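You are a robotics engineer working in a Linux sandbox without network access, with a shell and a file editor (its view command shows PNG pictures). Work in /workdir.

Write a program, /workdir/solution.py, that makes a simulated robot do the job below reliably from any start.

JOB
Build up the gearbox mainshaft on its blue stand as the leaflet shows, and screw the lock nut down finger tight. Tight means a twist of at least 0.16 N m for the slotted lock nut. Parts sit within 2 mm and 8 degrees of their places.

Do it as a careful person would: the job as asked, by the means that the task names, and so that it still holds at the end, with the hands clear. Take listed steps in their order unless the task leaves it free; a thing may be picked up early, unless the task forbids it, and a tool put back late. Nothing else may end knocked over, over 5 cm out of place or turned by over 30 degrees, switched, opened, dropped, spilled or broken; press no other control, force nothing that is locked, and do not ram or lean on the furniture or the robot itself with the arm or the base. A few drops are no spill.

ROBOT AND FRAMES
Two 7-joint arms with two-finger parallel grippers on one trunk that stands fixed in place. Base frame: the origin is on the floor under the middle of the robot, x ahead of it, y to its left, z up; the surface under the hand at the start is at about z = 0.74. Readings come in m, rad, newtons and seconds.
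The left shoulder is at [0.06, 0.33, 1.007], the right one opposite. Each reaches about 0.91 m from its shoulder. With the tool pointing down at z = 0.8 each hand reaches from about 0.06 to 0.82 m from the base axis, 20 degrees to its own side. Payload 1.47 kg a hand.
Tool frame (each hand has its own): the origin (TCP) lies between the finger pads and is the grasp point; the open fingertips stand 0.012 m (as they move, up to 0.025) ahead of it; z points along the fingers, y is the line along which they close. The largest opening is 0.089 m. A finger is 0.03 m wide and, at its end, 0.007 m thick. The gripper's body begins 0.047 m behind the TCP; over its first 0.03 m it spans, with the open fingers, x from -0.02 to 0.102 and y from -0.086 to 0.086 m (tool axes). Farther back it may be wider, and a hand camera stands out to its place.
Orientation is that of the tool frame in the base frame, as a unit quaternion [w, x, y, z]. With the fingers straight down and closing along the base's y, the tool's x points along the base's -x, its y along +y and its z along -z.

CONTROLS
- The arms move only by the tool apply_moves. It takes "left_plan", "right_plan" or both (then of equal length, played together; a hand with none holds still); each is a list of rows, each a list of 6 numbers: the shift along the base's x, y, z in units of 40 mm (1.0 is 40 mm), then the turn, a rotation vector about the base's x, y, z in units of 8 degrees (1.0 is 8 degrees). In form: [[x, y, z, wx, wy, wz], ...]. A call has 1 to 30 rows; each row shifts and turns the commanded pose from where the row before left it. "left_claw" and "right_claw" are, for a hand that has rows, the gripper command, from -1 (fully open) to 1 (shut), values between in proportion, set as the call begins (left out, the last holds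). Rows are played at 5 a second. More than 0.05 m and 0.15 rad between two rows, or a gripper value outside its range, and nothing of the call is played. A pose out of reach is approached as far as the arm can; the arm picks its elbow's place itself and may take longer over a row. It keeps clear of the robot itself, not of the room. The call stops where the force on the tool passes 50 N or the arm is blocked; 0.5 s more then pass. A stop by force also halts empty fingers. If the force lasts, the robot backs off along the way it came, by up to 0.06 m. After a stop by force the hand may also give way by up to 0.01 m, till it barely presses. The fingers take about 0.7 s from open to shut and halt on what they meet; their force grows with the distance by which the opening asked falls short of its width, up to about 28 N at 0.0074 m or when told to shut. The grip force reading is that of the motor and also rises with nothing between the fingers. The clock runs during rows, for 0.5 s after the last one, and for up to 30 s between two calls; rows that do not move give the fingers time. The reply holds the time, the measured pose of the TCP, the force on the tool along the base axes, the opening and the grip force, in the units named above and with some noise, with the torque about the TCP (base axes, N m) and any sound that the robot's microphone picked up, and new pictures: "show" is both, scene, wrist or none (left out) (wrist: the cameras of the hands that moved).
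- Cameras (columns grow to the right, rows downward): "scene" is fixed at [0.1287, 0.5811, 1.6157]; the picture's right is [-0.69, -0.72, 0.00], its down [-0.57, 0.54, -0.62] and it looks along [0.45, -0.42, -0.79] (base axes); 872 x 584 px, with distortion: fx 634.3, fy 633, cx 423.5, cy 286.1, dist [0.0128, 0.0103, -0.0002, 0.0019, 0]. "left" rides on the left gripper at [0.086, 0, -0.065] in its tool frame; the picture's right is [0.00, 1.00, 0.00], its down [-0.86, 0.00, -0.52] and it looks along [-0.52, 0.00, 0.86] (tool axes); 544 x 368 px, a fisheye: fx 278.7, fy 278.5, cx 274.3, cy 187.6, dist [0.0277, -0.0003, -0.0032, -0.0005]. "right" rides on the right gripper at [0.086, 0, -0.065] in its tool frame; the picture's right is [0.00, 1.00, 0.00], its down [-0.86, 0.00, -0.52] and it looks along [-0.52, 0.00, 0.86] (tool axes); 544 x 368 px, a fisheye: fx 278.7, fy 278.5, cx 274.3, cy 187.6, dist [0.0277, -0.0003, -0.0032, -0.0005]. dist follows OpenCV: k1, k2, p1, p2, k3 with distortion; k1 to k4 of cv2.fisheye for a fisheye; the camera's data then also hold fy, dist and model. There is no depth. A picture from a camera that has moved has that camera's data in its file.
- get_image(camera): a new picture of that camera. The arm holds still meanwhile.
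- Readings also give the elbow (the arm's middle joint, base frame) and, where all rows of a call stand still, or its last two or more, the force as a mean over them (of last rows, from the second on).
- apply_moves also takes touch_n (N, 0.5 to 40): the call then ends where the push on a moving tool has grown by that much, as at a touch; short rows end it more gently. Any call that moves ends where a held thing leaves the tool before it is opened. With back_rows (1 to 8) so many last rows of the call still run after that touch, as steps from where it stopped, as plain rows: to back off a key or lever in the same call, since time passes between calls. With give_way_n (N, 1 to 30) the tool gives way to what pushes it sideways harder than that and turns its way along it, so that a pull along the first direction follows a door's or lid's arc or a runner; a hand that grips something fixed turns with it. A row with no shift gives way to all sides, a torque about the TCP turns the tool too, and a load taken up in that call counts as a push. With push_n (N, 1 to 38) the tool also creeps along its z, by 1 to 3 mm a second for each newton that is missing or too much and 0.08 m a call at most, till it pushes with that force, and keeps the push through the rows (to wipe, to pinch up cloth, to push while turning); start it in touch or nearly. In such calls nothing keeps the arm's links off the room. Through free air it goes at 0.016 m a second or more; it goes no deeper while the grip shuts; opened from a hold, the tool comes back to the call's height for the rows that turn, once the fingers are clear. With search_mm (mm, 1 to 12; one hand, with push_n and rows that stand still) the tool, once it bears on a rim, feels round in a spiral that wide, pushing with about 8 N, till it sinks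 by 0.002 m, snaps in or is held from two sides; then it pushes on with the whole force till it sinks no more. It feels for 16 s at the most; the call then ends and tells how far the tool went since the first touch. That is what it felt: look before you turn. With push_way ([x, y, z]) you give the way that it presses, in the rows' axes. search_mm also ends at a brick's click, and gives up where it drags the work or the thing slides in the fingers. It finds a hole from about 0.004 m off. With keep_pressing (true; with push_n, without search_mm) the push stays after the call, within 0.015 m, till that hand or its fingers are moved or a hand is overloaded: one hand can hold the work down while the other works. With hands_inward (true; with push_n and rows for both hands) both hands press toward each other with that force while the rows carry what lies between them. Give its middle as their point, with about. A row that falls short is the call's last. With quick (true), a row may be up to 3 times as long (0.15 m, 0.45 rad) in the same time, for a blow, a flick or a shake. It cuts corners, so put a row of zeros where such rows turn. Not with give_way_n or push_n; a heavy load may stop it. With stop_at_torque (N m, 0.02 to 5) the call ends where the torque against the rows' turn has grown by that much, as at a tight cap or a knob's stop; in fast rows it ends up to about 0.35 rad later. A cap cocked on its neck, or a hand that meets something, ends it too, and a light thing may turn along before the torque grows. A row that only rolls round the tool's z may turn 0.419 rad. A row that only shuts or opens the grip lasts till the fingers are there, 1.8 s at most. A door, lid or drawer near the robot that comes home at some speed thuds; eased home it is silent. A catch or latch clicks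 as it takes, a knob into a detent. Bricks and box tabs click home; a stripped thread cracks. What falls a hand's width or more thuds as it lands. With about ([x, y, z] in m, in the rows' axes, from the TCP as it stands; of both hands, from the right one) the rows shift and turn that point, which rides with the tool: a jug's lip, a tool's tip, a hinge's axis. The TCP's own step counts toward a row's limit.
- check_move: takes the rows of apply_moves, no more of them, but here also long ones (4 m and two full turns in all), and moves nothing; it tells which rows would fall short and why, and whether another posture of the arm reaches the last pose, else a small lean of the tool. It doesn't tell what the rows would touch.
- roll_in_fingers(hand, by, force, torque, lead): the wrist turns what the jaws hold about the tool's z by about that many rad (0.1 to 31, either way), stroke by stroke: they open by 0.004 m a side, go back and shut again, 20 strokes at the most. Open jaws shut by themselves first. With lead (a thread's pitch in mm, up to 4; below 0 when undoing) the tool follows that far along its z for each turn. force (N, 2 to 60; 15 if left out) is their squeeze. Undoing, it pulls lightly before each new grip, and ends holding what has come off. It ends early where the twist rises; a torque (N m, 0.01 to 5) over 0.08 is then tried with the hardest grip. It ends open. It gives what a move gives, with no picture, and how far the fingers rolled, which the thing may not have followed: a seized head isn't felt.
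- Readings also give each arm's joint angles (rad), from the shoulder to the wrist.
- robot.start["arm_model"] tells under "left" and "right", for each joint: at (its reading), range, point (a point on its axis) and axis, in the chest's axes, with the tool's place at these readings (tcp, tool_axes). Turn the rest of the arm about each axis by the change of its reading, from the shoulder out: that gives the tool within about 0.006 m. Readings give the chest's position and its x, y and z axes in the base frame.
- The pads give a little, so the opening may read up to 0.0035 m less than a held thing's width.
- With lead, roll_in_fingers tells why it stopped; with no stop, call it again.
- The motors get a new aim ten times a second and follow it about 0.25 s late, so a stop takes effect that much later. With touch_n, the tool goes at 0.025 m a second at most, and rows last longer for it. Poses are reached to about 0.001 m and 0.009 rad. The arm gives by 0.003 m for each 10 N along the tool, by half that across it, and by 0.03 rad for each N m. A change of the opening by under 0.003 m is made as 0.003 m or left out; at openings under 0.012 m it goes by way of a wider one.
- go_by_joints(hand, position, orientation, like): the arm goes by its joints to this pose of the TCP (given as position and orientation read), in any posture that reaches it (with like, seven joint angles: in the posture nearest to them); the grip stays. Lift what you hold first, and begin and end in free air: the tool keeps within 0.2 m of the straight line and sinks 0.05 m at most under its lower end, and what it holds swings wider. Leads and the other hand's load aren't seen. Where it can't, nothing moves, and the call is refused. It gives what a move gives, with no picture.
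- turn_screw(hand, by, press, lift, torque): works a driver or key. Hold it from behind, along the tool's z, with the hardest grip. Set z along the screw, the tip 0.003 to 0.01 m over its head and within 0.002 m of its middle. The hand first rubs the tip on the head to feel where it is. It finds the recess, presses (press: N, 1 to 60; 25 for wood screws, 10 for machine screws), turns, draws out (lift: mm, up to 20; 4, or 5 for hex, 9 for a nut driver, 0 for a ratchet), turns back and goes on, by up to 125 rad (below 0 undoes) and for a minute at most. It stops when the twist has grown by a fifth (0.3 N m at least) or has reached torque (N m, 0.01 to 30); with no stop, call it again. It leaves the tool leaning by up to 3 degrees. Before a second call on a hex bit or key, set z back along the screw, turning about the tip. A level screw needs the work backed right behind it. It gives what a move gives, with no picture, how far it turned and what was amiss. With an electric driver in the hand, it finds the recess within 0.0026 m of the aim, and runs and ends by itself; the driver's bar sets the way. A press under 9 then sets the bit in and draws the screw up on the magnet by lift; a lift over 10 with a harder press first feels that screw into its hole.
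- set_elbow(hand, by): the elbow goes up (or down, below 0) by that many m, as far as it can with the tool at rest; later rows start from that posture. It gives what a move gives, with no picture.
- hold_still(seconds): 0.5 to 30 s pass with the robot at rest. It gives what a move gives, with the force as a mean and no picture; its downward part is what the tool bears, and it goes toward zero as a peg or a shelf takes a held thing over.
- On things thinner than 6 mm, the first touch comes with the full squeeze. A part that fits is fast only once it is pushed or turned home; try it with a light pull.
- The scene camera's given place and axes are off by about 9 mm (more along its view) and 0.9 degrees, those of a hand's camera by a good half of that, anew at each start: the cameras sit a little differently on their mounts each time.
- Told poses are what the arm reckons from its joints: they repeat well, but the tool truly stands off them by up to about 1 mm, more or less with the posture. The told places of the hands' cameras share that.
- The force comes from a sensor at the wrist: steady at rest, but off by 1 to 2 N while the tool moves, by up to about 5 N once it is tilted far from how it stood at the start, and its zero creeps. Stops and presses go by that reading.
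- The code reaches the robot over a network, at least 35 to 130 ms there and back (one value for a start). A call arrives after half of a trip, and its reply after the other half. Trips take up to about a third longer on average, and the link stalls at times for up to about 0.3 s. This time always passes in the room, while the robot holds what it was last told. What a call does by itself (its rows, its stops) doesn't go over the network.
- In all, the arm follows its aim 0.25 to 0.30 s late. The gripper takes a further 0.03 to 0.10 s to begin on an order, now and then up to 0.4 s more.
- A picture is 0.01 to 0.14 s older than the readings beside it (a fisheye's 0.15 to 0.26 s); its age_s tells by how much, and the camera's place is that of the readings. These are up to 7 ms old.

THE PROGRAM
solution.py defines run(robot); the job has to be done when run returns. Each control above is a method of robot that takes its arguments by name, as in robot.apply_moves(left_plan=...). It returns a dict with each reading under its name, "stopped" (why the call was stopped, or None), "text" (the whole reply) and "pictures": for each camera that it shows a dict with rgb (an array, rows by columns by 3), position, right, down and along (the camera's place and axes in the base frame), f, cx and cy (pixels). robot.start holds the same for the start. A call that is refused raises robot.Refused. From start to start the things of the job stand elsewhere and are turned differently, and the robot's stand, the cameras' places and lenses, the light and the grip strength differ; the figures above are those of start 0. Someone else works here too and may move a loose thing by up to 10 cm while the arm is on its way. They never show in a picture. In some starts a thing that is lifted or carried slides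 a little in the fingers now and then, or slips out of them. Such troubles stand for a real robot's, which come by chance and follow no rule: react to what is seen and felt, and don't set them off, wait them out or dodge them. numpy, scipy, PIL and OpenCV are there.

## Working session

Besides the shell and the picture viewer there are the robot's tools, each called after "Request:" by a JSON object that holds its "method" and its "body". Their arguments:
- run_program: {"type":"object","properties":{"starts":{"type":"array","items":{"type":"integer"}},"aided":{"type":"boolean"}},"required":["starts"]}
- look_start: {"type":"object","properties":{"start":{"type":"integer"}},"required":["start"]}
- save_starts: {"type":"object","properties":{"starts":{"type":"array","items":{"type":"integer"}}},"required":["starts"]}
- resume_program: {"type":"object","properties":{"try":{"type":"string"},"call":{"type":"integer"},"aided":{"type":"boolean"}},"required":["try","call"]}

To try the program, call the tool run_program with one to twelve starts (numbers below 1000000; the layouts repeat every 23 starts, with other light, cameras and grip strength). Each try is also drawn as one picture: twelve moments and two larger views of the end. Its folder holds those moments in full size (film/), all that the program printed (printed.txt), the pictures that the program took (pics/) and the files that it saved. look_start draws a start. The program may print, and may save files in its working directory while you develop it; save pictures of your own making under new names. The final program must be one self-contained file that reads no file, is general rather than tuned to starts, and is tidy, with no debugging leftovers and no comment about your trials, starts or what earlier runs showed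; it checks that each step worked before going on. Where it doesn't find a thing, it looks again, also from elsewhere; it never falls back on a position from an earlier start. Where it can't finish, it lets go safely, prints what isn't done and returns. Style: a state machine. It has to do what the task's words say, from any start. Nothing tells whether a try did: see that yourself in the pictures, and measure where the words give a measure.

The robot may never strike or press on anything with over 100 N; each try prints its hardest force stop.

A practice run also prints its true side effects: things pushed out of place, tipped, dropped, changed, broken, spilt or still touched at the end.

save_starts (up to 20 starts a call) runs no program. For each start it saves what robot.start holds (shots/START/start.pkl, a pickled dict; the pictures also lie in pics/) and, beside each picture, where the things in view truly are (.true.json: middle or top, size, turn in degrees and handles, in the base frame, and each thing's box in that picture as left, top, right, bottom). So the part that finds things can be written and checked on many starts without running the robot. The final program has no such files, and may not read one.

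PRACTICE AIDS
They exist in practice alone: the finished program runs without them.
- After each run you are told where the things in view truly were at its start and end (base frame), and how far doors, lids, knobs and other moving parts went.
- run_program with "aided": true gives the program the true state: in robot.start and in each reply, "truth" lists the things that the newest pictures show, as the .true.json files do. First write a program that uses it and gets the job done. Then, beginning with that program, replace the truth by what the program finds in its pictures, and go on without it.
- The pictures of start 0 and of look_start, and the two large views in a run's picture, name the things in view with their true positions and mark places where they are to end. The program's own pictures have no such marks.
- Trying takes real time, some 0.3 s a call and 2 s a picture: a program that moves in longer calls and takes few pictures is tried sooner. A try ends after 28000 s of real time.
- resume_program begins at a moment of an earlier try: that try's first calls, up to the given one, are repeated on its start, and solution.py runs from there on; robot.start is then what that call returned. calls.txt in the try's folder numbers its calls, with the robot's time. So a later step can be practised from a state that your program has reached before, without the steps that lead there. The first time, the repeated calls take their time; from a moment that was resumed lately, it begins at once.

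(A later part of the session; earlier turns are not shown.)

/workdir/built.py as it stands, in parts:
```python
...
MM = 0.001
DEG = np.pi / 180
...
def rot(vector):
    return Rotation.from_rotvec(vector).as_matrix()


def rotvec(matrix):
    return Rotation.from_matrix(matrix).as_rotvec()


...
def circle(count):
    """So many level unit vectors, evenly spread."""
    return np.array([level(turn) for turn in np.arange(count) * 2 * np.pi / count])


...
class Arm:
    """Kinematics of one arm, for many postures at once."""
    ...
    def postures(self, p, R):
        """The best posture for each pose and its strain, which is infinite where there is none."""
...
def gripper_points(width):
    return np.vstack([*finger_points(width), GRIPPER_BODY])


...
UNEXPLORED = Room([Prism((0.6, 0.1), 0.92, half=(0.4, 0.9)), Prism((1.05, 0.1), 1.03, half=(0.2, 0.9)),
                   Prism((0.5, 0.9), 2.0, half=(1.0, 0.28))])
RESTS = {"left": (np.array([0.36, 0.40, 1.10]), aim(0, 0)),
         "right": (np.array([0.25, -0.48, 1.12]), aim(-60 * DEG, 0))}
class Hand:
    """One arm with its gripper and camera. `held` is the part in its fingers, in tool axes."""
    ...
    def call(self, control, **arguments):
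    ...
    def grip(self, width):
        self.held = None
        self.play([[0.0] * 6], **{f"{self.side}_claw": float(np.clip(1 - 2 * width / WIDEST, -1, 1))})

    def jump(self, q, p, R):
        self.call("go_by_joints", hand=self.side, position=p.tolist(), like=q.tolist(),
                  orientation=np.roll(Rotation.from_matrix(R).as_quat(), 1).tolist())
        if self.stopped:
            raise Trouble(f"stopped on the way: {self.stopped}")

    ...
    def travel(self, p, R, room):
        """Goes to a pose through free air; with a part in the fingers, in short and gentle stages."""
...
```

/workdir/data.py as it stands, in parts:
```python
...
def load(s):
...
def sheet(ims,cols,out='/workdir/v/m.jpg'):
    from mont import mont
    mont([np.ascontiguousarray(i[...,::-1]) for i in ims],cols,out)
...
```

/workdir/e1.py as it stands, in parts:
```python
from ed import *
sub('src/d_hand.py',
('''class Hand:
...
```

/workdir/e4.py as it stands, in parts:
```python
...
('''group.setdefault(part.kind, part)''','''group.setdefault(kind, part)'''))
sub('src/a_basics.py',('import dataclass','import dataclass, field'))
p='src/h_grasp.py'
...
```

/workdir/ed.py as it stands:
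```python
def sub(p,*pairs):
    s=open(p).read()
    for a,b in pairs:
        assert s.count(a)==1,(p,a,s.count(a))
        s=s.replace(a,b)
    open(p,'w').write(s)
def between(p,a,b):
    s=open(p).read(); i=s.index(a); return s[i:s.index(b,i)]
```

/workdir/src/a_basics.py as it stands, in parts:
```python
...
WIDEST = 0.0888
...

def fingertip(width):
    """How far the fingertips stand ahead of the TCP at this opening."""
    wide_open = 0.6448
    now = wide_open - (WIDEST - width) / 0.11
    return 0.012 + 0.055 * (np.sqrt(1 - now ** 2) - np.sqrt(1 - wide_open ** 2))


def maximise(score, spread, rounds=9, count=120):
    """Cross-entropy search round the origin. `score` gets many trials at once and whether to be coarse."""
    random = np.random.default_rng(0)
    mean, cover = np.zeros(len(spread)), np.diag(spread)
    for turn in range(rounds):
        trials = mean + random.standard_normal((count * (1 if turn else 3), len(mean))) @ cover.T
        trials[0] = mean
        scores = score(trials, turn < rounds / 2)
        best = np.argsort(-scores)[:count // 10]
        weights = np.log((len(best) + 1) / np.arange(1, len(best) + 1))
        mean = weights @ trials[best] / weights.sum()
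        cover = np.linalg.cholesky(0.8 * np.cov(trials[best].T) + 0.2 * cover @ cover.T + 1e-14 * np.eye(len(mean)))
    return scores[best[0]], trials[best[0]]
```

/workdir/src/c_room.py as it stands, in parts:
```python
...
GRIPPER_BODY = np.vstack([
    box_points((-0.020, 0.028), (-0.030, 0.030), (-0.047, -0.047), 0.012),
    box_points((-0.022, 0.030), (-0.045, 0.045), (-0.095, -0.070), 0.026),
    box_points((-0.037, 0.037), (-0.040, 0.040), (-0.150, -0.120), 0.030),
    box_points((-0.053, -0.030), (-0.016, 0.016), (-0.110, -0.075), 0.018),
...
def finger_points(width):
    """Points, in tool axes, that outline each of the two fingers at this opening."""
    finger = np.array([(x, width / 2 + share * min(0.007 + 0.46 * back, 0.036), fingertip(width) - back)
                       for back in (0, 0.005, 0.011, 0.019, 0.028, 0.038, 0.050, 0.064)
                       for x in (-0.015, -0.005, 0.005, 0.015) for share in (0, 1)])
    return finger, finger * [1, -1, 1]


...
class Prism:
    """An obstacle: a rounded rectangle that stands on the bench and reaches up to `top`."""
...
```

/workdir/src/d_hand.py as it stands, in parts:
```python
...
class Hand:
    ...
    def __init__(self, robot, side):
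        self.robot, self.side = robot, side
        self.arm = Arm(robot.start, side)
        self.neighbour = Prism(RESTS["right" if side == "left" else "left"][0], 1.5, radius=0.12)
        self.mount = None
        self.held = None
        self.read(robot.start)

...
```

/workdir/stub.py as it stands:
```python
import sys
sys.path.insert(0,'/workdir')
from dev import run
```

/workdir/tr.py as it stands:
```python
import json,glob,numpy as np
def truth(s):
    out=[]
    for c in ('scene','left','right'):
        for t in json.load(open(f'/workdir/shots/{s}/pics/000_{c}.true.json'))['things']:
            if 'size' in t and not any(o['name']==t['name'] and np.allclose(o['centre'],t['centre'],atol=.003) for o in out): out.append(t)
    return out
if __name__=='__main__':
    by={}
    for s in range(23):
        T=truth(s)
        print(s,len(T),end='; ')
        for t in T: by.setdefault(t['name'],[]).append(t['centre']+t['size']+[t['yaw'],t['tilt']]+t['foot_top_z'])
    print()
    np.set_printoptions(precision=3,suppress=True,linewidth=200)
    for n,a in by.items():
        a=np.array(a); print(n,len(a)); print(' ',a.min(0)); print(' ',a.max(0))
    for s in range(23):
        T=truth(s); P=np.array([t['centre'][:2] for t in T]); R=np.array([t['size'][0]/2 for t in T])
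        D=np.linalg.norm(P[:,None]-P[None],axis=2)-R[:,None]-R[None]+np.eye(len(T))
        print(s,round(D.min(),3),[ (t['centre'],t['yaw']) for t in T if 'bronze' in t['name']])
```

```bash
cd /workdir; sed -n '156,178p' runs/028_start200/log.txt | cut -c1-420; echo; sed -n '451,461p;535,545p' runs/028_start208/log.txt | cut -c1-400
```

```text
== set_aside step 1 large needle bearing attempts 0 t=193 cpu=34 real=335
  #121 t=194.6 r go_by_ {} -> p=[ 0.8102 -0.1186  0.8575] w=0.0315 F=[ 0.2 -0.1  0. ] T=[0.03 0.04 0.  ] 
  #122 t=195.6 r go_by_ {} -> p=[ 0.7318 -0.0118  0.8447] w=0.0315 F=[ 0.  -0.1 -0.4] T=[ 0.01 -0.03  0.01] 
  #123 t=197.4 r go_by_ {} -> p=[0.6409 0.0704 0.8342] w=0.0315 F=[ 0.4 -0.2  0.2] T=[0.05 0.09 0.  ] 
  #124 t=199.2 r go_by_ {} -> p=[0.5383 0.1306 0.8254] w=0.0315 F=[ 0.1 -0.1  0.1] T=[ 0.02  0.05 -0.01] 
  #125 t=201.0 r go_by_ {} -> p=[0.4328 0.1655 0.8189] w=0.0315 F=[ 0.3 -0.4  0.2] T=[0.05 0.1  0.03] 
  #126 t=202.2 r go_by_ {} -> p=[0.3313 0.1776 0.8144] w=0.0315 F=[ 0.4 -0.1  0.3] T=[0.01 0.11 0.  ] 
  #127 t=203.2 r apply_ {'d': [-0.1, 0.3, -24.3, 0.0, -0.1, -0.1], 'n': 2} -> p=[0.3312 0.1779 0.7903] w=0.0315 F=[ 0.4 -0.2 -0.2] T=[0.03 0.06 0.01] 
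  #128 t=205.5 r apply_ {'touch_n': 4, 'd': [-0.0, -0.0, -24.2, 0.0, -0.1, -0.1], 'n': 7} -> p=[0.3314 0.1778 0.7698] w=0.0315 F=[0.3 0.1 0.7] T=[0.02 0.08 0.  ] stopped in row 7 (right hand): the force on the tool changed by as much as was asked; the commanded pose now lies on the row's line, as far along as the tool got stopped in row 7 (right hand)=the force on the tool changed by as much as was asked; the command
  #129 t=206.5 r apply_ {'touch_n': 4, 'd': [-0.2, 0.1, -3.7, -0.1, -0.1, -0.0], 'n': 1} -> p=[0.3315 0.1781 0.7698] w=0.0315 F=[ 0.3 -0.2  0.7] T=[0.02 0.08 0.01] stopped in row 1 (right hand): the force on the tool changed by as much as was asked; the commanded pose now lies on the row's line, as far along as the tool got stopped in row 1 (right hand)=the force on the tool changed by as much as was asked; the comma
  #130 t=208.3 r apply_ {'right_claw': -0.06981981981981988, 'd': [0.0, 0.0, 0.0, 0.0, 0.0, 0.0], 'n': 1} -> p=[0.3315 0.1781 0.7698] w=0.0476 F=[ 0.5 -0.1  0.4] T=[ 0.01  0.09 -0.01] 
  #131 t=209.5 r apply_ {'d': [0.0, 0.0, 55.0, 0.0, 0.0, 0.0], 'n': 2} -> p=[0.3308 0.1781 0.816 ] w=0.0476 F=[ 0.3 -0.2  0.6] T=[0.02 0.1  0.01]  right hand out of reach, approached as far as the arm can=row 2 (row 2: the arm would meet the other arm; short by 0.009 m and 0.0 rad)
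  #132 t=210.3 r go_by_ {} -> p=[0.3308 0.1781 0.8158] w=0.0476 F=[ 0.4 -0.3  0.3] T=[0.03 0.07 0.02] 
!! set_aside: a move went out of reach
== recover step 1 large needle bearing attempts 1 t=210 cpu=35 real=358
  #133 t=211.3 r apply_ {'right_claw': -0.3423423423423424, 'd': [0.0, 0.0, 0.0, 0.0, 0.0, 0.0], 'n': 1} -> p=[0.3308 0.1781 0.8157] w=0.0595 F=[ 0.3 -0.2  0.3] T=[0.02 0.07 0.  ] 
  #134 t=212.2 r apply_ {'d': [0.0, 0.0, 10.5, 0.0, 0.0, 0.0], 'n': 1} -> p=[0.3309 0.1781 0.817 ] w=0.0595 F=[ 0.3 -0.4  0.4] T=[0.04 0.07 0.03]  right hand out of reach, approached as far as the arm can=row 1 (row 1: the arm would meet the other arm; short by 0.009 m and 0.0 rad)
  #135 t=213.0 r go_by_ {} -> p=[0.3309 0.1781 0.8168] w=0.0595 F=[0.2 0.  0.4] T=[0.   0.07 0.  ] 
!! recover: a move went out of reach
== recover step 1 large needle bearing attempts 2 t=213 cpu=35 real=360
  #136 t=214.0 r apply_ {'right_claw': -0.6103603603603602, 'd': [0.0, 0.0, 0.0, 0.0, 0.0, 0.0], 'n': 1} -> p=[0.3309 0.1781 0.8168] w=0.0717 F=[ 0.2 -0.2  0.4] T=[0.01 0.06 0.01] 
  #137 t=216.7 r go_by_ {} -> p=[ 0.502  -0.3127  1.0257] w=0.0717 F=[-0.1 -0.2 -0.1] T=[ 0.02 -0.01  0.  ] 
  #138 t=219.4 r go_by_ {} -> p=[ 0.2501 -0.4795  1.1198] w=0.0717 F=[ 0.1  0.1 -0.1] T=[-0.01  0.03 -0.01] 

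  #349 t=498.7 l apply_ {'left_claw': 0.009009009009009139, 'd': [0.0, 0.0, 0.0, 0.0, 0.0, 0.0], 'n': 1} -> p=[0.747  0.1016 0.8244] w=0.0435 F=[ 2.  -0.4  0.8] T=[-0.03  0.23  0.2 ] 
  #350 t=499.5 l go_by_ {} -> p=[0.7473 0.1017 0.8245] w=0.0435 F=[ 1.9 -0.1  1.1] T=[-0.09  0.25  0.18] 
  #351 t=500.6 l apply_ {'d': [0.3, -0.2, -24.1, -0.1, -0.1, -0.1], 'n': 2} -> p=[0.748  0.1012 0.8015] w=0.0435 F=[ 1.8 -0.2  1.2] T=[-0.08  0.22  0.15] 
  #352 t=501.5 l apply_ {'d': [-0.3, 0.2, -0.8, -0.0, 0.1, -0.0], 'n': 1} -> p=[0.7476 0.1015 0.7994] w=0.0435 F=[ 2.1 -0.6  1. ] T=[-0.03  0.25  0.22] 
  #353 t=503.6 l apply_ {'touch_n': 5, 'd': [-0.0, -0.0, -29.0, -0.0, -0.1, -0.1], 'n': 6} -> p=[0.748  0.1008 0.7755] w=0.0435 F=[ 2.8 -1.1  0.9] T=[-0.01  0.24  0.22] stopped in row 6 (left hand): the force on the tool changed by as much as was asked; the commanded pose now lies on the row's line, as far along as the tool got stopped in row 6 (left hand)=the force on the tool changed by as much 
  #354 t=504.9 l apply_ {'touch_n': 5, 'd': [-0.4, 0.7, -5.1, -0.1, -0.2, -0.2], 'n': 2} -> p=[0.7475 0.1006 0.7758] w=0.0435 F=[ 2.3 -1.1  1. ] T=[0.01 0.24 0.23] stopped in row 2 (left hand): the force on the tool changed by as much as was asked; the commanded pose now lies on the row's line, as far along as the tool got stopped in row 2 (left hand)=the force on the tool changed by as much as wa
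!! pick: the fingers met something on their way down
== recover step 7 small needle bearing attempts 1 t=505 cpu=42 real=783
  #355 t=506.0 l apply_ {'left_claw': -0.24999999999999978, 'd': [0.0, 0.0, 0.0, 0.0, 0.0, 0.0], 'n': 1} -> p=[0.7495 0.1003 0.7766] w=0.0541 F=[11.1 -4.8 -1.2] T=[0.13 0.39 0.46] 
  #356 t=507.4 l apply_ {'d': [0.0, 0.0, 50.9, 0.0, 0.0, 0.0], 'n': 4} -> p=[0.7472 0.1014 0.826 ] w=0.0558 F=[ 1.9 -0.5  0.7] T=[-0.01  0.23  0.2 ] 
  #357 t=508.2 l apply_ {'d': [2.3, -1.1, 1.5, 0.1, 0.1, 0.2], 'n': 1} -> p=[0.7491 0.1003 0.828 ] w=0.0558 F=[ 1.7 -0.4  1. ] T=[-0.04  0.22  0.17] 
  #416 t=582.5 l apply_ {'d': [0.5, -0.2, -25.3, 0.1, -0.0, -0.2], 'n': 2} -> p=[0.7502 0.116  0.7999] w=0.0435 F=[ 1.8  1.1 -0.8] T=[-0.06 -0.01 -0.11] 
  #417 t=583.3 l apply_ {'d': [-0.4, 0.0, 0.3, -0.0, -0.1, -0.1], 'n': 1} -> p=[0.7501 0.1158 0.7999] w=0.0435 F=[ 2.9  1.5 -0.8] T=[-0.07  0.05 -0.2 ] 
  #418 t=584.2 l apply_ {'d': [-0.4, 0.2, 0.3, -0.0, -0.0, 0.0], 'n': 1} -> p=[0.75   0.1156 0.7999] w=0.0435 F=[ 3.2  0.4 -0.7] T=[-0.04  0.05 -0.09] 
  #419 t=585.0 l apply_ {'d': [-0.3, 0.3, 0.3, 0.1, -0.1, 0.2], 'n': 1} -> p=[0.7498 0.1159 0.8003] w=0.0432 F=[ 5.   0.4 -2.1] T=[-0.07 -0.02 -0.1 ] 
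  #420 t=586.5 l apply_ {'touch_n': 5, 'd': [-0.2, 0.2, -29.9, 0.0, 0.1, 0.0], 'n': 6} -> p=[0.7492 0.1157 0.7904] w=0.0435 F=[ 1.8 -0.1  0.5] T=[ 0.04  0.06 -0.04] stopped in row 5 (left hand): the force on the tool changed by as much as was asked; the commanded pose now lies on the row's line, as far along as the tool got stopped in row 5 (left hand)=the force on the tool changed by as much as w
  #421 t=587.8 l apply_ {'touch_n': 5, 'd': [0.4, 0.4, -20.0, 0.0, -0.4, 0.1], 'n': 5} -> p=[0.7496 0.1162 0.7903] w=0.0435 F=[2.6 0.1 0.8] T=[ 0.01  0.14 -0.06] stopped in row 3 (left hand): the force on the tool changed by as much as was asked; the commanded pose now lies on the row's line, as far along as the tool got stopped in row 3 (left hand)=the force on the tool changed by as much as was 
!! pick: the fingers met something on their way down
== recover step 7 small needle bearing attempts 2 t=588 cpu=53 real=886
  #422 t=588.8 l apply_ {'left_claw': -0.24999999999999978, 'd': [0.0, 0.0, 0.0, 0.0, 0.0, 0.0], 'n': 1} -> p=[0.7532 0.1169 0.7904] w=0.0530 F=[13.1 -1.8 -2.4] T=[ 0.    0.23 -0.02] 
  #423 t=590.9 l apply_ {'d': [0.0, 0.0, 36.3, 0.0, 0.0, 0.0], 'n': 3} -> p=[0.7497 0.1155 0.8274] w=0.0558 F=[-0.1  0.2  0.1] T=[-0.01 -0.01 -0.02] 
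  #424 t=592.5 l apply_ {'d': [3.5, 1.4, -0.7, -0.2, 0.3, 0.3], 'n': 1} -> p=[0.7527 0.1178 0.8257] w=0.0558 F=[ 0.   0.2 -0.4] T=[-0.06 -0.02 -0.02] 
```

```bash
cd /workdir; ls runs/028_start208/film runs/028_start208 | head -40; cat start0/pics/000_scene.json | head -c 900; python3 - <<'EOF'
import cv2
im=cv2.imread('/workdir/start0/pics/000_scene.png'); print(im.shape)
EOF
```

```text
runs/028_start208:
calls.txt
film
film.png
log.txt
pics
printed.txt
solution.py

runs/028_start208/film:
00_0s.png
01_42s.png
02_106s.png
03_152s.png
04_221s.png
05_306s.png
06_467s.png
07_643s.png
08_838s.png
09_979s.png
10_1179s.png
11_1313s.png
{"position": [0.1287, 0.5811, 1.6157], "right": [-0.6904, -0.7234, 0.0], "down": [-0.5702, 0.5443, -0.6153], "along": [0.4451, -0.4248, -0.7883], "f": 634.3, "cx": 423.5, "cy": 286.1, "fy": 633.0, "dist": [0.0128, 0.0103, -0.0002, 0.0019, 0], "model": "radial", "age_s": 0.102}(584, 872, 3)
```

View /workdir/runs/028_start208/film.png

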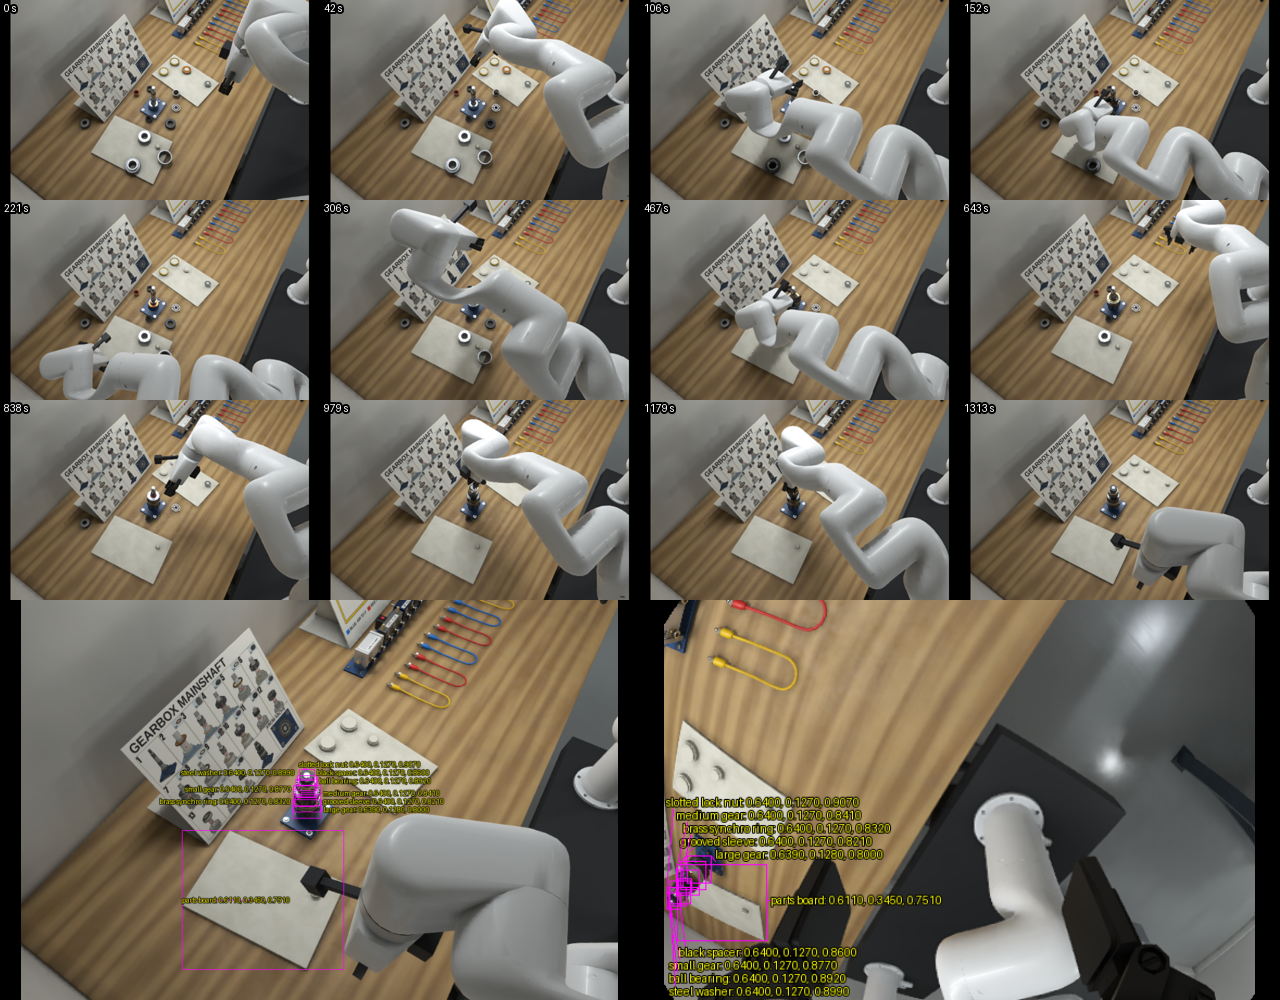

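```bash
cd /workdir; cat > solution.py <<'EOF'
import sys
sys.path.insert(0,'/workdir')
from built import *
import pickle
def run(robot):
    h=Hand(robot,'left'); c=robot.start['pictures']['scene']
    along=np.array(c['along']); out=[]
    best=None
    for d in (0.4,0.45,0.5):
      for a in np.arange(0,360,15)*DEG:
        for sx in (1,-1):
          x=sx*along; z=np.cos(a)*np.array(c['right'])+np.sin(a)*np.array(c['down']); R=rot(rotvec(np.array([x,np.cross(z,x),z]).T))
          p=np.array(c['position'])+d*along+0.04*z
          q,s=h.arm.postures(p,R)
          s=s[0]+d*5+(sx<0)
          if best is None or s<best[0]: best=(s,q[0],p,R)
    print(best)
    h.jump(*best[1:])
    for w in (0.0888,0.064,0.0435,0.02,0):
        h.grip(w); h.call('hold_still',seconds=1)
        pic=robot.get_image(camera='scene')['pictures']['scene']
        out.append((h.p,h.R,h.width,pic))
    pickle.dump(out,open('grip.pkl','wb'))
EOF
```

```text
(no output)
```

Request:
{"method": "run_program", "body": {"starts": [0], "aided": true}}

```text
start 0: the program crashed; ended at 1 s after 1 calls; force stops 0; side effects: none; picture: runs/029_start0/film.png
truly, at the start (base frame, m): bronze thrust washer middle [0.569, -0.072, 0.759], turned -88.0 degrees; large needle bearing middle [0.499, -0.073, 0.761], turned 48.0 degrees; large gear middle [0.42, 0.412, 0.753], turned 16.0 degrees; brass synchro ring middle [0.649, 0.021, 0.761], turned -88.0 degrees; splined hub middle [0.68, 0.441, 0.756], turned 151.0 degrees; grooved sleeve middle [0.558, 0.226, 0.75], turned 153.0 degrees; brass synchro ring middle [0.652, -0.069, 0.761], turned -88.0 degrees; small needle bearing middle [0.474, 0.151, 0.752], turned 167.0 degrees; medium gear middle [0.822, 0.471,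 0.752], turned 168.0 degrees; black spacer middle [0.565, 0.118, 0.747], turned 68.0 degrees; small gear middle [0.354, 0.231, 0.749], turned 14.0 degrees; ball bearing middle [0.734, 0.143, 0.746], turned -108.0 degrees; steel washer middle [0.434, -0.078, 0.759], turned -88.0 degrees; slotted lock nut middle [0.712, 0.26, 0.746], turned 101.0 degrees
truly, at the end (base frame, m): bronze thrust washer middle [0.569, -0.072, 0.759], turned -88.0 degrees; large needle bearing middle [0.499, -0.073, 0.761], turned 48.0 degrees; large gear middle [0.42, 0.412, 0.753], turned 16.0 degrees; brass synchro ring middle [0.649, 0.021, 0.761], turned -88.0 degrees; splined hub middle [0.68, 0.441, 0.756], turned 151.0 degrees; grooved sleeve middle [0.558, 0.226, 0.75], turned 153.0 degrees; brass synchro ring middle [0.652, -0.069, 0.761], turned -88.0 degrees; small needle bearing middle [0.474, 0.151, 0.752], turned 167.0 degrees; medium gear middle [0.822, 0.471, 0.752], turned 168.0 degrees; black spacer middle [0.565, 0.118, 0.747], turned 68.0 degrees; small gear middle [0.354, 0.231, 0.749], turned 14.0 degrees; ball bearing middle [0.734, 0.143, 0.746], turned -108.0 degrees; steel washer middle [0.434, -0.078, 0.759], turned -88.0 degrees; slotted lock nut middle [0.712, 0.26, 0.746], turned 101.0 degrees
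(np.float64(2.0000000017540978), array([-1.10101086e+00, -5.74725566e-01,  8.37638957e-05,  2.64746012e+00,
        1.99554934e+00,  2.34026682e+00,  1.25404294e+00]), array([0.32162329, 0.38266068, 1.32415337]), array([[ 0.4451077 ,  0.81451402,  0.37208339],
       [-0.42481175,  0.55784801, -0.71298007],
       [-0.78829824,  0.15928752,  0.59431757]]))
Traceback (most recent call last):
  File "solution.py", line 18, in run
    h.jump(*best[1:])
    ~~~~~~^^^^^^^^^^^
  File "/workdir/built.py", line 295, in jump
    self.call("go_by_joints", hand=self.side, position=p.tolist(), like=q.tolist(),
    ~~~~~~~~~^^^^^^^^^^^^^^^^^^^^^^^^^^^^^^^^^^^^^^^^^^^^^^^^^^^^^^^^^^^^^^^^^^^^^^
  File "/workdir/built.py", line 277, in call
    raise Trouble(f"{control} was refused: {refusal}") from None
built.Trouble: go_by_joints was refused: it found no way there; nothing moved
```

```bash
cd /workdir; cat > solution.py <<'EOF'
import sys
sys.path.insert(0,'/workdir')
from built import *
import pickle
def run(robot):
    h=Hand(robot,'left'); c=robot.start['pictures']['scene']
    r=Hand(robot,'right'); r.travel(*RESTS['right'],UNEXPLORED)
    along=np.array(c['along']); out=[]
    cands=[]
    for d in (0.5,0.6,0.7):
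      for a in np.arange(0,360,15)*DEG:
        for sx in (1,-1):
          x=sx*along; z=np.cos(a)*np.array(c['right'])+np.sin(a)*np.array(c['down']); R=rot(rotvec(np.array([x,np.cross(z,x),z]).T))
          p=np.array(c['position'])+d*along+0.04*z
          q,s=h.arm.postures(p,R)
          if np.isfinite(s[0]): cands.append((s[0]+d*5+abs(q[0]-h.q).max(),q[0],p,R))
    for cand in sorted(cands,key=lambda c:c[0])[:30]:
        try: h.jump(*cand[1:]); break
        except Trouble as t: pass
    for w in (0.0888,0.064,0.0435,0.02,0):
        h.grip(w); h.call('hold_still',seconds=1)
        pic=robot.get_image(camera='scene')['pictures']['scene']
        out.append((h.p,h.R,h.width,pic))
    pickle.dump(out,open('grip.pkl','wb'))
EOF
```

```text
(no output)
```

Request:
{"method": "run_program", "body": {"starts": [0], "aided": true}}

```text
start 0: the program ran to its end; ended at 25 s after 17 calls; force stops 0; side effects: none; picture: runs/030_start0/film.png
truly, at the start (base frame, m): bronze thrust washer middle [0.569, -0.072, 0.759], turned -88.0 degrees; large needle bearing middle [0.499, -0.073, 0.761], turned 48.0 degrees; large gear middle [0.42, 0.412, 0.753], turned 16.0 degrees; brass synchro ring middle [0.649, 0.021, 0.761], turned -88.0 degrees; splined hub middle [0.68, 0.441, 0.756], turned 151.0 degrees; grooved sleeve middle [0.558, 0.226, 0.75], turned 153.0 degrees; brass synchro ring middle [0.652, -0.069, 0.761], turned -88.0 degrees; small needle bearing middle [0.474, 0.151, 0.752], turned 167.0 degrees; medium gear middle [0.822, 0.471, 0.752], turned 168.0 degrees; black spacer middle [0.565, 0.118, 0.747], turned 68.0 degrees; small gear middle [0.354, 0.231, 0.749], turned 14.0 degrees; ball bearing middle [0.734,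 0.143, 0.746], turned -108.0 degrees; steel washer middle [0.434, -0.078, 0.759], turned -88.0 degrees; slotted lock nut middle [0.712, 0.26, 0.746], turned 101.0 degrees
truly, at the end (base frame, m): bronze thrust washer middle [0.569, -0.072, 0.759], turned -88.0 degrees; large needle bearing middle [0.499, -0.073, 0.761], turned 48.0 degrees; large gear middle [0.42, 0.412, 0.753], turned 16.0 degrees; brass synchro ring middle [0.649, 0.021, 0.761], turned -88.0 degrees; splined hub middle [0.68, 0.441, 0.756], turned 151.0 degrees; grooved sleeve middle [0.558, 0.226, 0.75], turned 153.0 degrees; brass synchro ring middle [0.652, -0.069, 0.761], turned -88.0 degrees; small needle bearing middle [0.474, 0.151, 0.752], turned 167.0 degrees; medium gear middle [0.822, 0.471, 0.752], turned 168.0 degrees; black spacer middle [0.565, 0.118, 0.747], turned 68.0 degrees; small gear middle [0.354, 0.231, 0.749], turned 14.0 degrees; ball bearing middle [0.734, 0.143, 0.746], turned -108.0 degrees; steel washer middle [0.434, -0.078, 0.759], turned -88.0 degrees; slotted lock nut middle [0.712, 0.26, 0.746], turned 101.0 degrees
```

```bash
cd /workdir; cp stub.py solution.py; cat > t36.py <<'EOF'
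from data import *
out=pickle.load(open('runs/030_start0/grip.pkl','rb')); ims=[]
S=2.2
for p,R,w,c in out:
    Rc=np.array([c['right'],c['down'],c['along']]); K=np.array([[c['f'],0,c['cx']],[0,c['fy'],c['cy']],[0,0,1]])
    ys=np.arange(-100,100,1/S)*MM; zs=np.arange(-140,45,1/S)*MM
    P=np.stack(np.broadcast_arrays(0.,ys[None,:],zs[:,None]),-1).reshape(-1,3)@R.T+p
    uv=cv2.projectPoints((P-c['position'])@Rc.T,np.zeros(3),np.zeros(3),K,np.array(c['dist'],float))[0].reshape(len(zs),len(ys),2).astype(np.float32)
    im=cv2.remap(np.ascontiguousarray(c['rgb']),uv,None,cv2.INTER_CUBIC); im=(255*(im/255.)**.6).astype(np.uint8)
    for x,y,z in gripper_points(w):
        if x<0.04: cv2.circle(im,(int((y/MM+100)*S),int((z/MM+140)*S)),1,(255,0,0),-1)
    ims.append(im)
sheet(ims,3)
EOF
python3 t36.py
```

```text
(no output)
```

View /workdir/v/m.jpg

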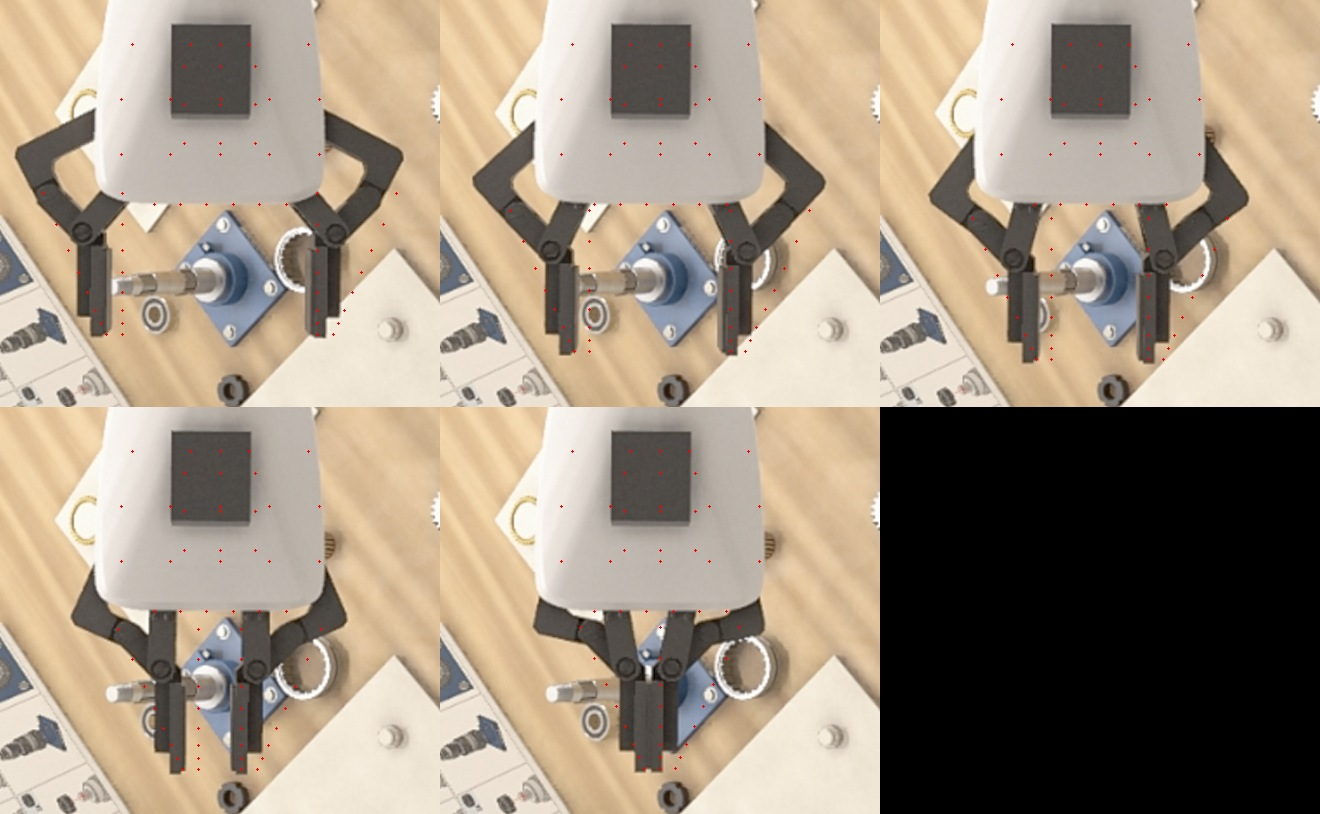

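```bash
cd /workdir; cat > solution.py <<'EOF'
import sys
sys.path.insert(0,'/workdir')
from built import *
import pickle
def run(robot):
    h=Hand(robot,'left'); c=robot.start['pictures']['scene']
    r=Hand(robot,'right'); r.travel(*RESTS['right'],UNEXPLORED)
    along=np.array(c['along']); out=[]
    cands=[]
    for d in (0.5,0.6,0.7):
      for a in np.arange(0,360,15)*DEG:
        for sx in (1,-1):
          y=sx*along; z=np.cos(a)*np.array(c['right'])+np.sin(a)*np.array(c['down']); R=rot(rotvec(np.array([np.cross(y,z),y,z]).T))
          p=np.array(c['position'])+d*along+0.04*z
          q,s=h.arm.postures(p,R)
          if np.isfinite(s[0]): cands.append((s[0]+d*5+abs(q[0]-h.q).max(),q[0],p,R))
    for cand in sorted(cands,key=lambda c:c[0])[:30]:
        try: h.jump(*cand[1:]); break
        except Trouble as t: pass
    for w in (0.0888,0.03):
        h.grip(w); h.call('hold_still',seconds=1)
        pic=robot.get_image(camera='scene')['pictures']['scene']
        out.append((h.p,h.R,h.width,pic))
    pickle.dump(out,open('grip.pkl','wb'))
EOF
```

```text
(no output)
```

Request:
{"method": "run_program", "body": {"starts": [0], "aided": true}}

```text
start 0: the program ran to its end; ended at 12 s after 8 calls; force stops 0; side effects: none; picture: runs/031_start0/film.png
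truly, at the start (base frame, m): bronze thrust washer middle [0.569, -0.072, 0.759], turned -88.0 degrees; large needle bearing middle [0.499, -0.073, 0.761], turned 48.0 degrees; large gear middle [0.42, 0.412, 0.753], turned 16.0 degrees; brass synchro ring middle [0.649, 0.021, 0.761], turned -88.0 degrees; splined hub middle [0.68, 0.441, 0.756], turned 151.0 degrees; grooved sleeve middle [0.558, 0.226, 0.75], turned 153.0 degrees; brass synchro ring middle [0.652, -0.069, 0.761], turned -88.0 degrees; small needle bearing middle [0.474, 0.151, 0.752], turned 167.0 degrees; medium gear middle [0.822, 0.471, 0.752], turned 168.0 degrees; black spacer middle [0.565, 0.118, 0.747], turned 68.0 degrees; small gear middle [0.354, 0.231, 0.749], turned 14.0 degrees; ball bearing middle [0.734, 0.143, 0.746], turned -108.0 degrees; steel washer middle [0.434, -0.078, 0.759], turned -88.0 degrees; slotted lock nut middle [0.712, 0.26, 0.746], turned 101.0 degrees
truly, at the end (base frame, m): bronze thrust washer middle [0.569, -0.072, 0.759], turned -88.0 degrees; large needle bearing middle [0.499, -0.073, 0.761], turned 48.0 degrees; large gear middle [0.42, 0.412, 0.753], turned 16.0 degrees; brass synchro ring middle [0.649, 0.021, 0.761], turned -88.0 degrees; splined hub middle [0.68, 0.441, 0.756], turned 151.0 degrees; grooved sleeve middle [0.558, 0.226, 0.75], turned 153.0 degrees; brass synchro ring middle [0.652, -0.069, 0.761], turned -88.0 degrees; small needle bearing middle [0.474, 0.151, 0.752], turned 167.0 degrees; medium gear middle [0.822, 0.471, 0.752], turned 168.0 degrees; black spacer middle [0.565, 0.118, 0.747], turned 68.0 degrees; small gear middle [0.354, 0.231, 0.749], turned 14.0 degrees; ball bearing middle [0.734, 0.143, 0.746], turned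 -108.0 degrees; steel washer middle [0.434, -0.078, 0.759], turned -88.0 degrees; slotted lock nut middle [0.712, 0.26, 0.746], turned 101.0 degrees
```

```bash
cd /workdir; cp stub.py solution.py; cat > t37.py <<'EOF'
from data import *
out=pickle.load(open('runs/031_start0/grip.pkl','rb')); ims=[]
S=3
for p,R,w,c in out:
    Rc=np.array([c['right'],c['down'],c['along']]); K=np.array([[c['f'],0,c['cx']],[0,c['fy'],c['cy']],[0,0,1]])
    xs=np.arange(-70,120,1/S)*MM; zs=np.arange(-170,45,1/S)*MM; y=-np.sign(R[:,1]@c['along'])*w/2
    P=np.stack(np.broadcast_arrays(xs[None,:],y,zs[:,None]),-1).reshape(-1,3)@R.T+p
    uv=cv2.projectPoints((P-c['position'])@Rc.T,np.zeros(3),np.zeros(3),K,np.array(c['dist'],float))[0].reshape(len(zs),len(xs),2).astype(np.float32)
    im=cv2.remap(np.ascontiguousarray(c['rgb']),uv,None,cv2.INTER_CUBIC); im=(255*(im/255.)**.5).astype(np.uint8)
    for x,y,z in gripper_points(w): cv2.circle(im,(int((x/MM+70)*S),int((z/MM+170)*S)),1,(255,0,0),-1)
    ims.append(im)
sheet(ims,2)
EOF
python3 t37.py
```

```text
(no output)
```

View /workdir/v/m.jpg

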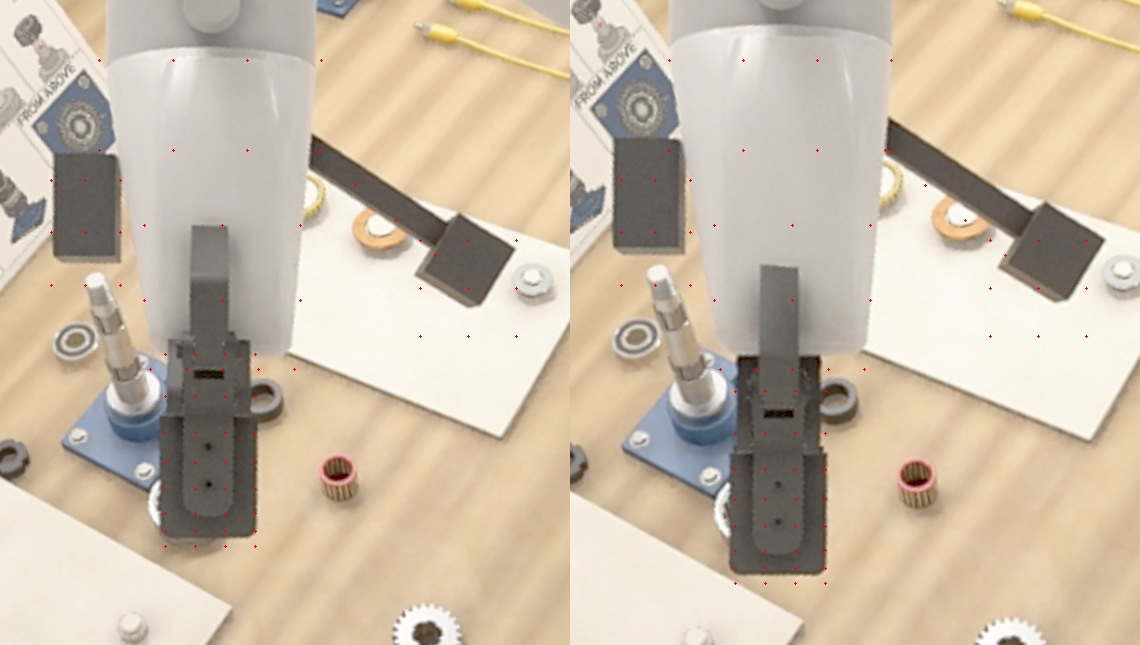

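```bash
cd /workdir; cat > /tmp/e.py <<'EOF'
from ed import *
sub('src/a_basics.py',
(between('src/a_basics.py','def fingertip','def maximise'),'''def swing(width):
    """The angle of the fingers' links to the tool's z at this opening."""
    return np.arcsin(0.6448 - (WIDEST - width) / 0.11)


def fingertip(width):
    """How far the fingertips stand ahead of the TCP at this opening."""
    return 0.012 + 0.055 * (np.cos(swing(width)) - np.cos(swing(WIDEST)))


'''))
sub('src/c_room.py',
('(-0.030, 0.030), (-0.047, -0.047), 0.012)','(-0.048, 0.048), (-0.047, -0.047), 0.012)'),
('(-0.045, 0.045), (-0.095, -0.070), 0.026)','(-0.051, 0.051), (-0.095, -0.070), 0.026)'),
('(-0.040, 0.040), (-0.150, -0.120), 0.030)','(-0.045, 0.045), (-0.150, -0.120), 0.030)'),
(between('src/c_room.py','    finger = np.array([(x, width','    return finger, finger'),'''    pad = [(x, y, -back) for x in (-15, -5, 5, 15) for y in (0, 7) for back in (0, 5, 11, 19, 30, 44)]
    bone = [(x, y, -back) for x in (-8, 8) for y, back in ((15, 8), (15, 20), (15, 33), (19, 44))]
    finger = MM * np.array(pad + bone) + [0, width / 2, fingertip(width)]
    knuckle = [0, 0.035, -0.091] + 0.057 * np.array([0, np.sin(swing(width) + 0.49), np.cos(swing(width) + 0.49)])
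    finger = np.vstack([finger, *np.linspace(knuckle + [[-0.006, 0, 0], [0.006, 0, 0]], finger[[-5, -1]], 4)[:3]])
'''))
sub('src/d_hand.py',
('''        self.neighbour = Prism(RESTS["right" if side == "left" else "left"][0], 1.5, radius=0.12)
''','''        shoulder, rest = self.arm.points[0] * [1, -1, 1], RESTS["right" if side == "left" else "left"][0]
        dx, dy, _ = (rest - shoulder) / 2
        self.neighbour = Prism((shoulder + rest) / 2, 1.5, 0.12, (np.hypot(dx, dy), 0), np.arctan2(dy, dx))
'''))
EOF
PYTHONPATH=. python3 /tmp/e.py; python3 build.py; cat feat.py | head -30; sed -i 's/int((y\/MM+100)\*S)/int((y\/MM+95)*S)/' t36.py; python3 t36.py; python3 -c "
from data import *
st=pickle.load(open('shots/115/start.pkl','rb')); print(Arm(st,'left').points[0],Arm(st,'right').points[0])"
```

```text
"""Caches per-view features of every (site, kind) fit of first surveys."""
from rl import *
import built
ALL=[k for k,_ in STEPS]; KN=list(dict.fromkeys(ALL))
def features(crops,part):
    kind,count=part.kind,8*len(part.kind.rims)
    outer,inner,shown,face=(t[0] for t in crops.edges(kind,part.middle[None],part.axis[None]))
    return dict(contrast=apart(outer,inner,.15),shown=shown,rough=apart(np.hstack([outer[:,:8],inner[:,8:16]]),face,.15),face=face[:,0,:3],
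        facing=abs(unit(crops.eyes-part.middle)@part.axis),dist=np.linalg.norm(crops.eyes-part.middle,axis=1),match=part.score,kind=KN.index(kind),middle=part.middle,axis=part.axis,judge=crops.judge(part))
def first_survey(d):
    if os.path.exists(d+'/log.json'): return load(int(d.split('start')[-1]))['survey']
    V,L=run_views(d); n=[k for k,l in enumerate(L) if l.startswith('   found')][0]
    return [v.view() for v in V if v.i<n]
def layout_truth(s):
    s%=23; f=f'cache/truth{s}.pkl'
    if not os.path.exists(f): pickle.dump([{k:t[k] for k in ('name','centre','tilt','yaw')} for t in load(s)['parts']],open(f,'wb'))
    return pickle.load(open(f,'rb'))
def dirs():
    return [d for d in sorted(glob.glob('runs/01[89]_start*')+glob.glob('runs/02*_start*')) if int(d.split('start')[-1])%23!=20 and (os.path.exists(d+'/log.json') or os.path.exists(d+'/log.txt') and '   found' in open(d+'/log.txt').read())]
if __name__=='__main__':
    def identify(self,views,sites,kinds,mistakes,bare):
        self.fits=[]
        for site,clearness in sites:
            place=np.array([*site,BENCH+.02]); near=sorted((v for v in views if v.shows(place)),key=lambda v:np.linalg.norm(v.p-place))
            if len(near)<2: continue
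            crops=Crops(near[:5],place)
            for kind in KN: self.fits.append({**features(crops,crops.search(kind,site)),'site':site,'clear':clearness})
        return []
    Bench.identify=identify
    for d in dirs()[int(sys.argv[1])::2]:
[0.06  0.33  1.007] [ 0.06  -0.33   1.007]
```

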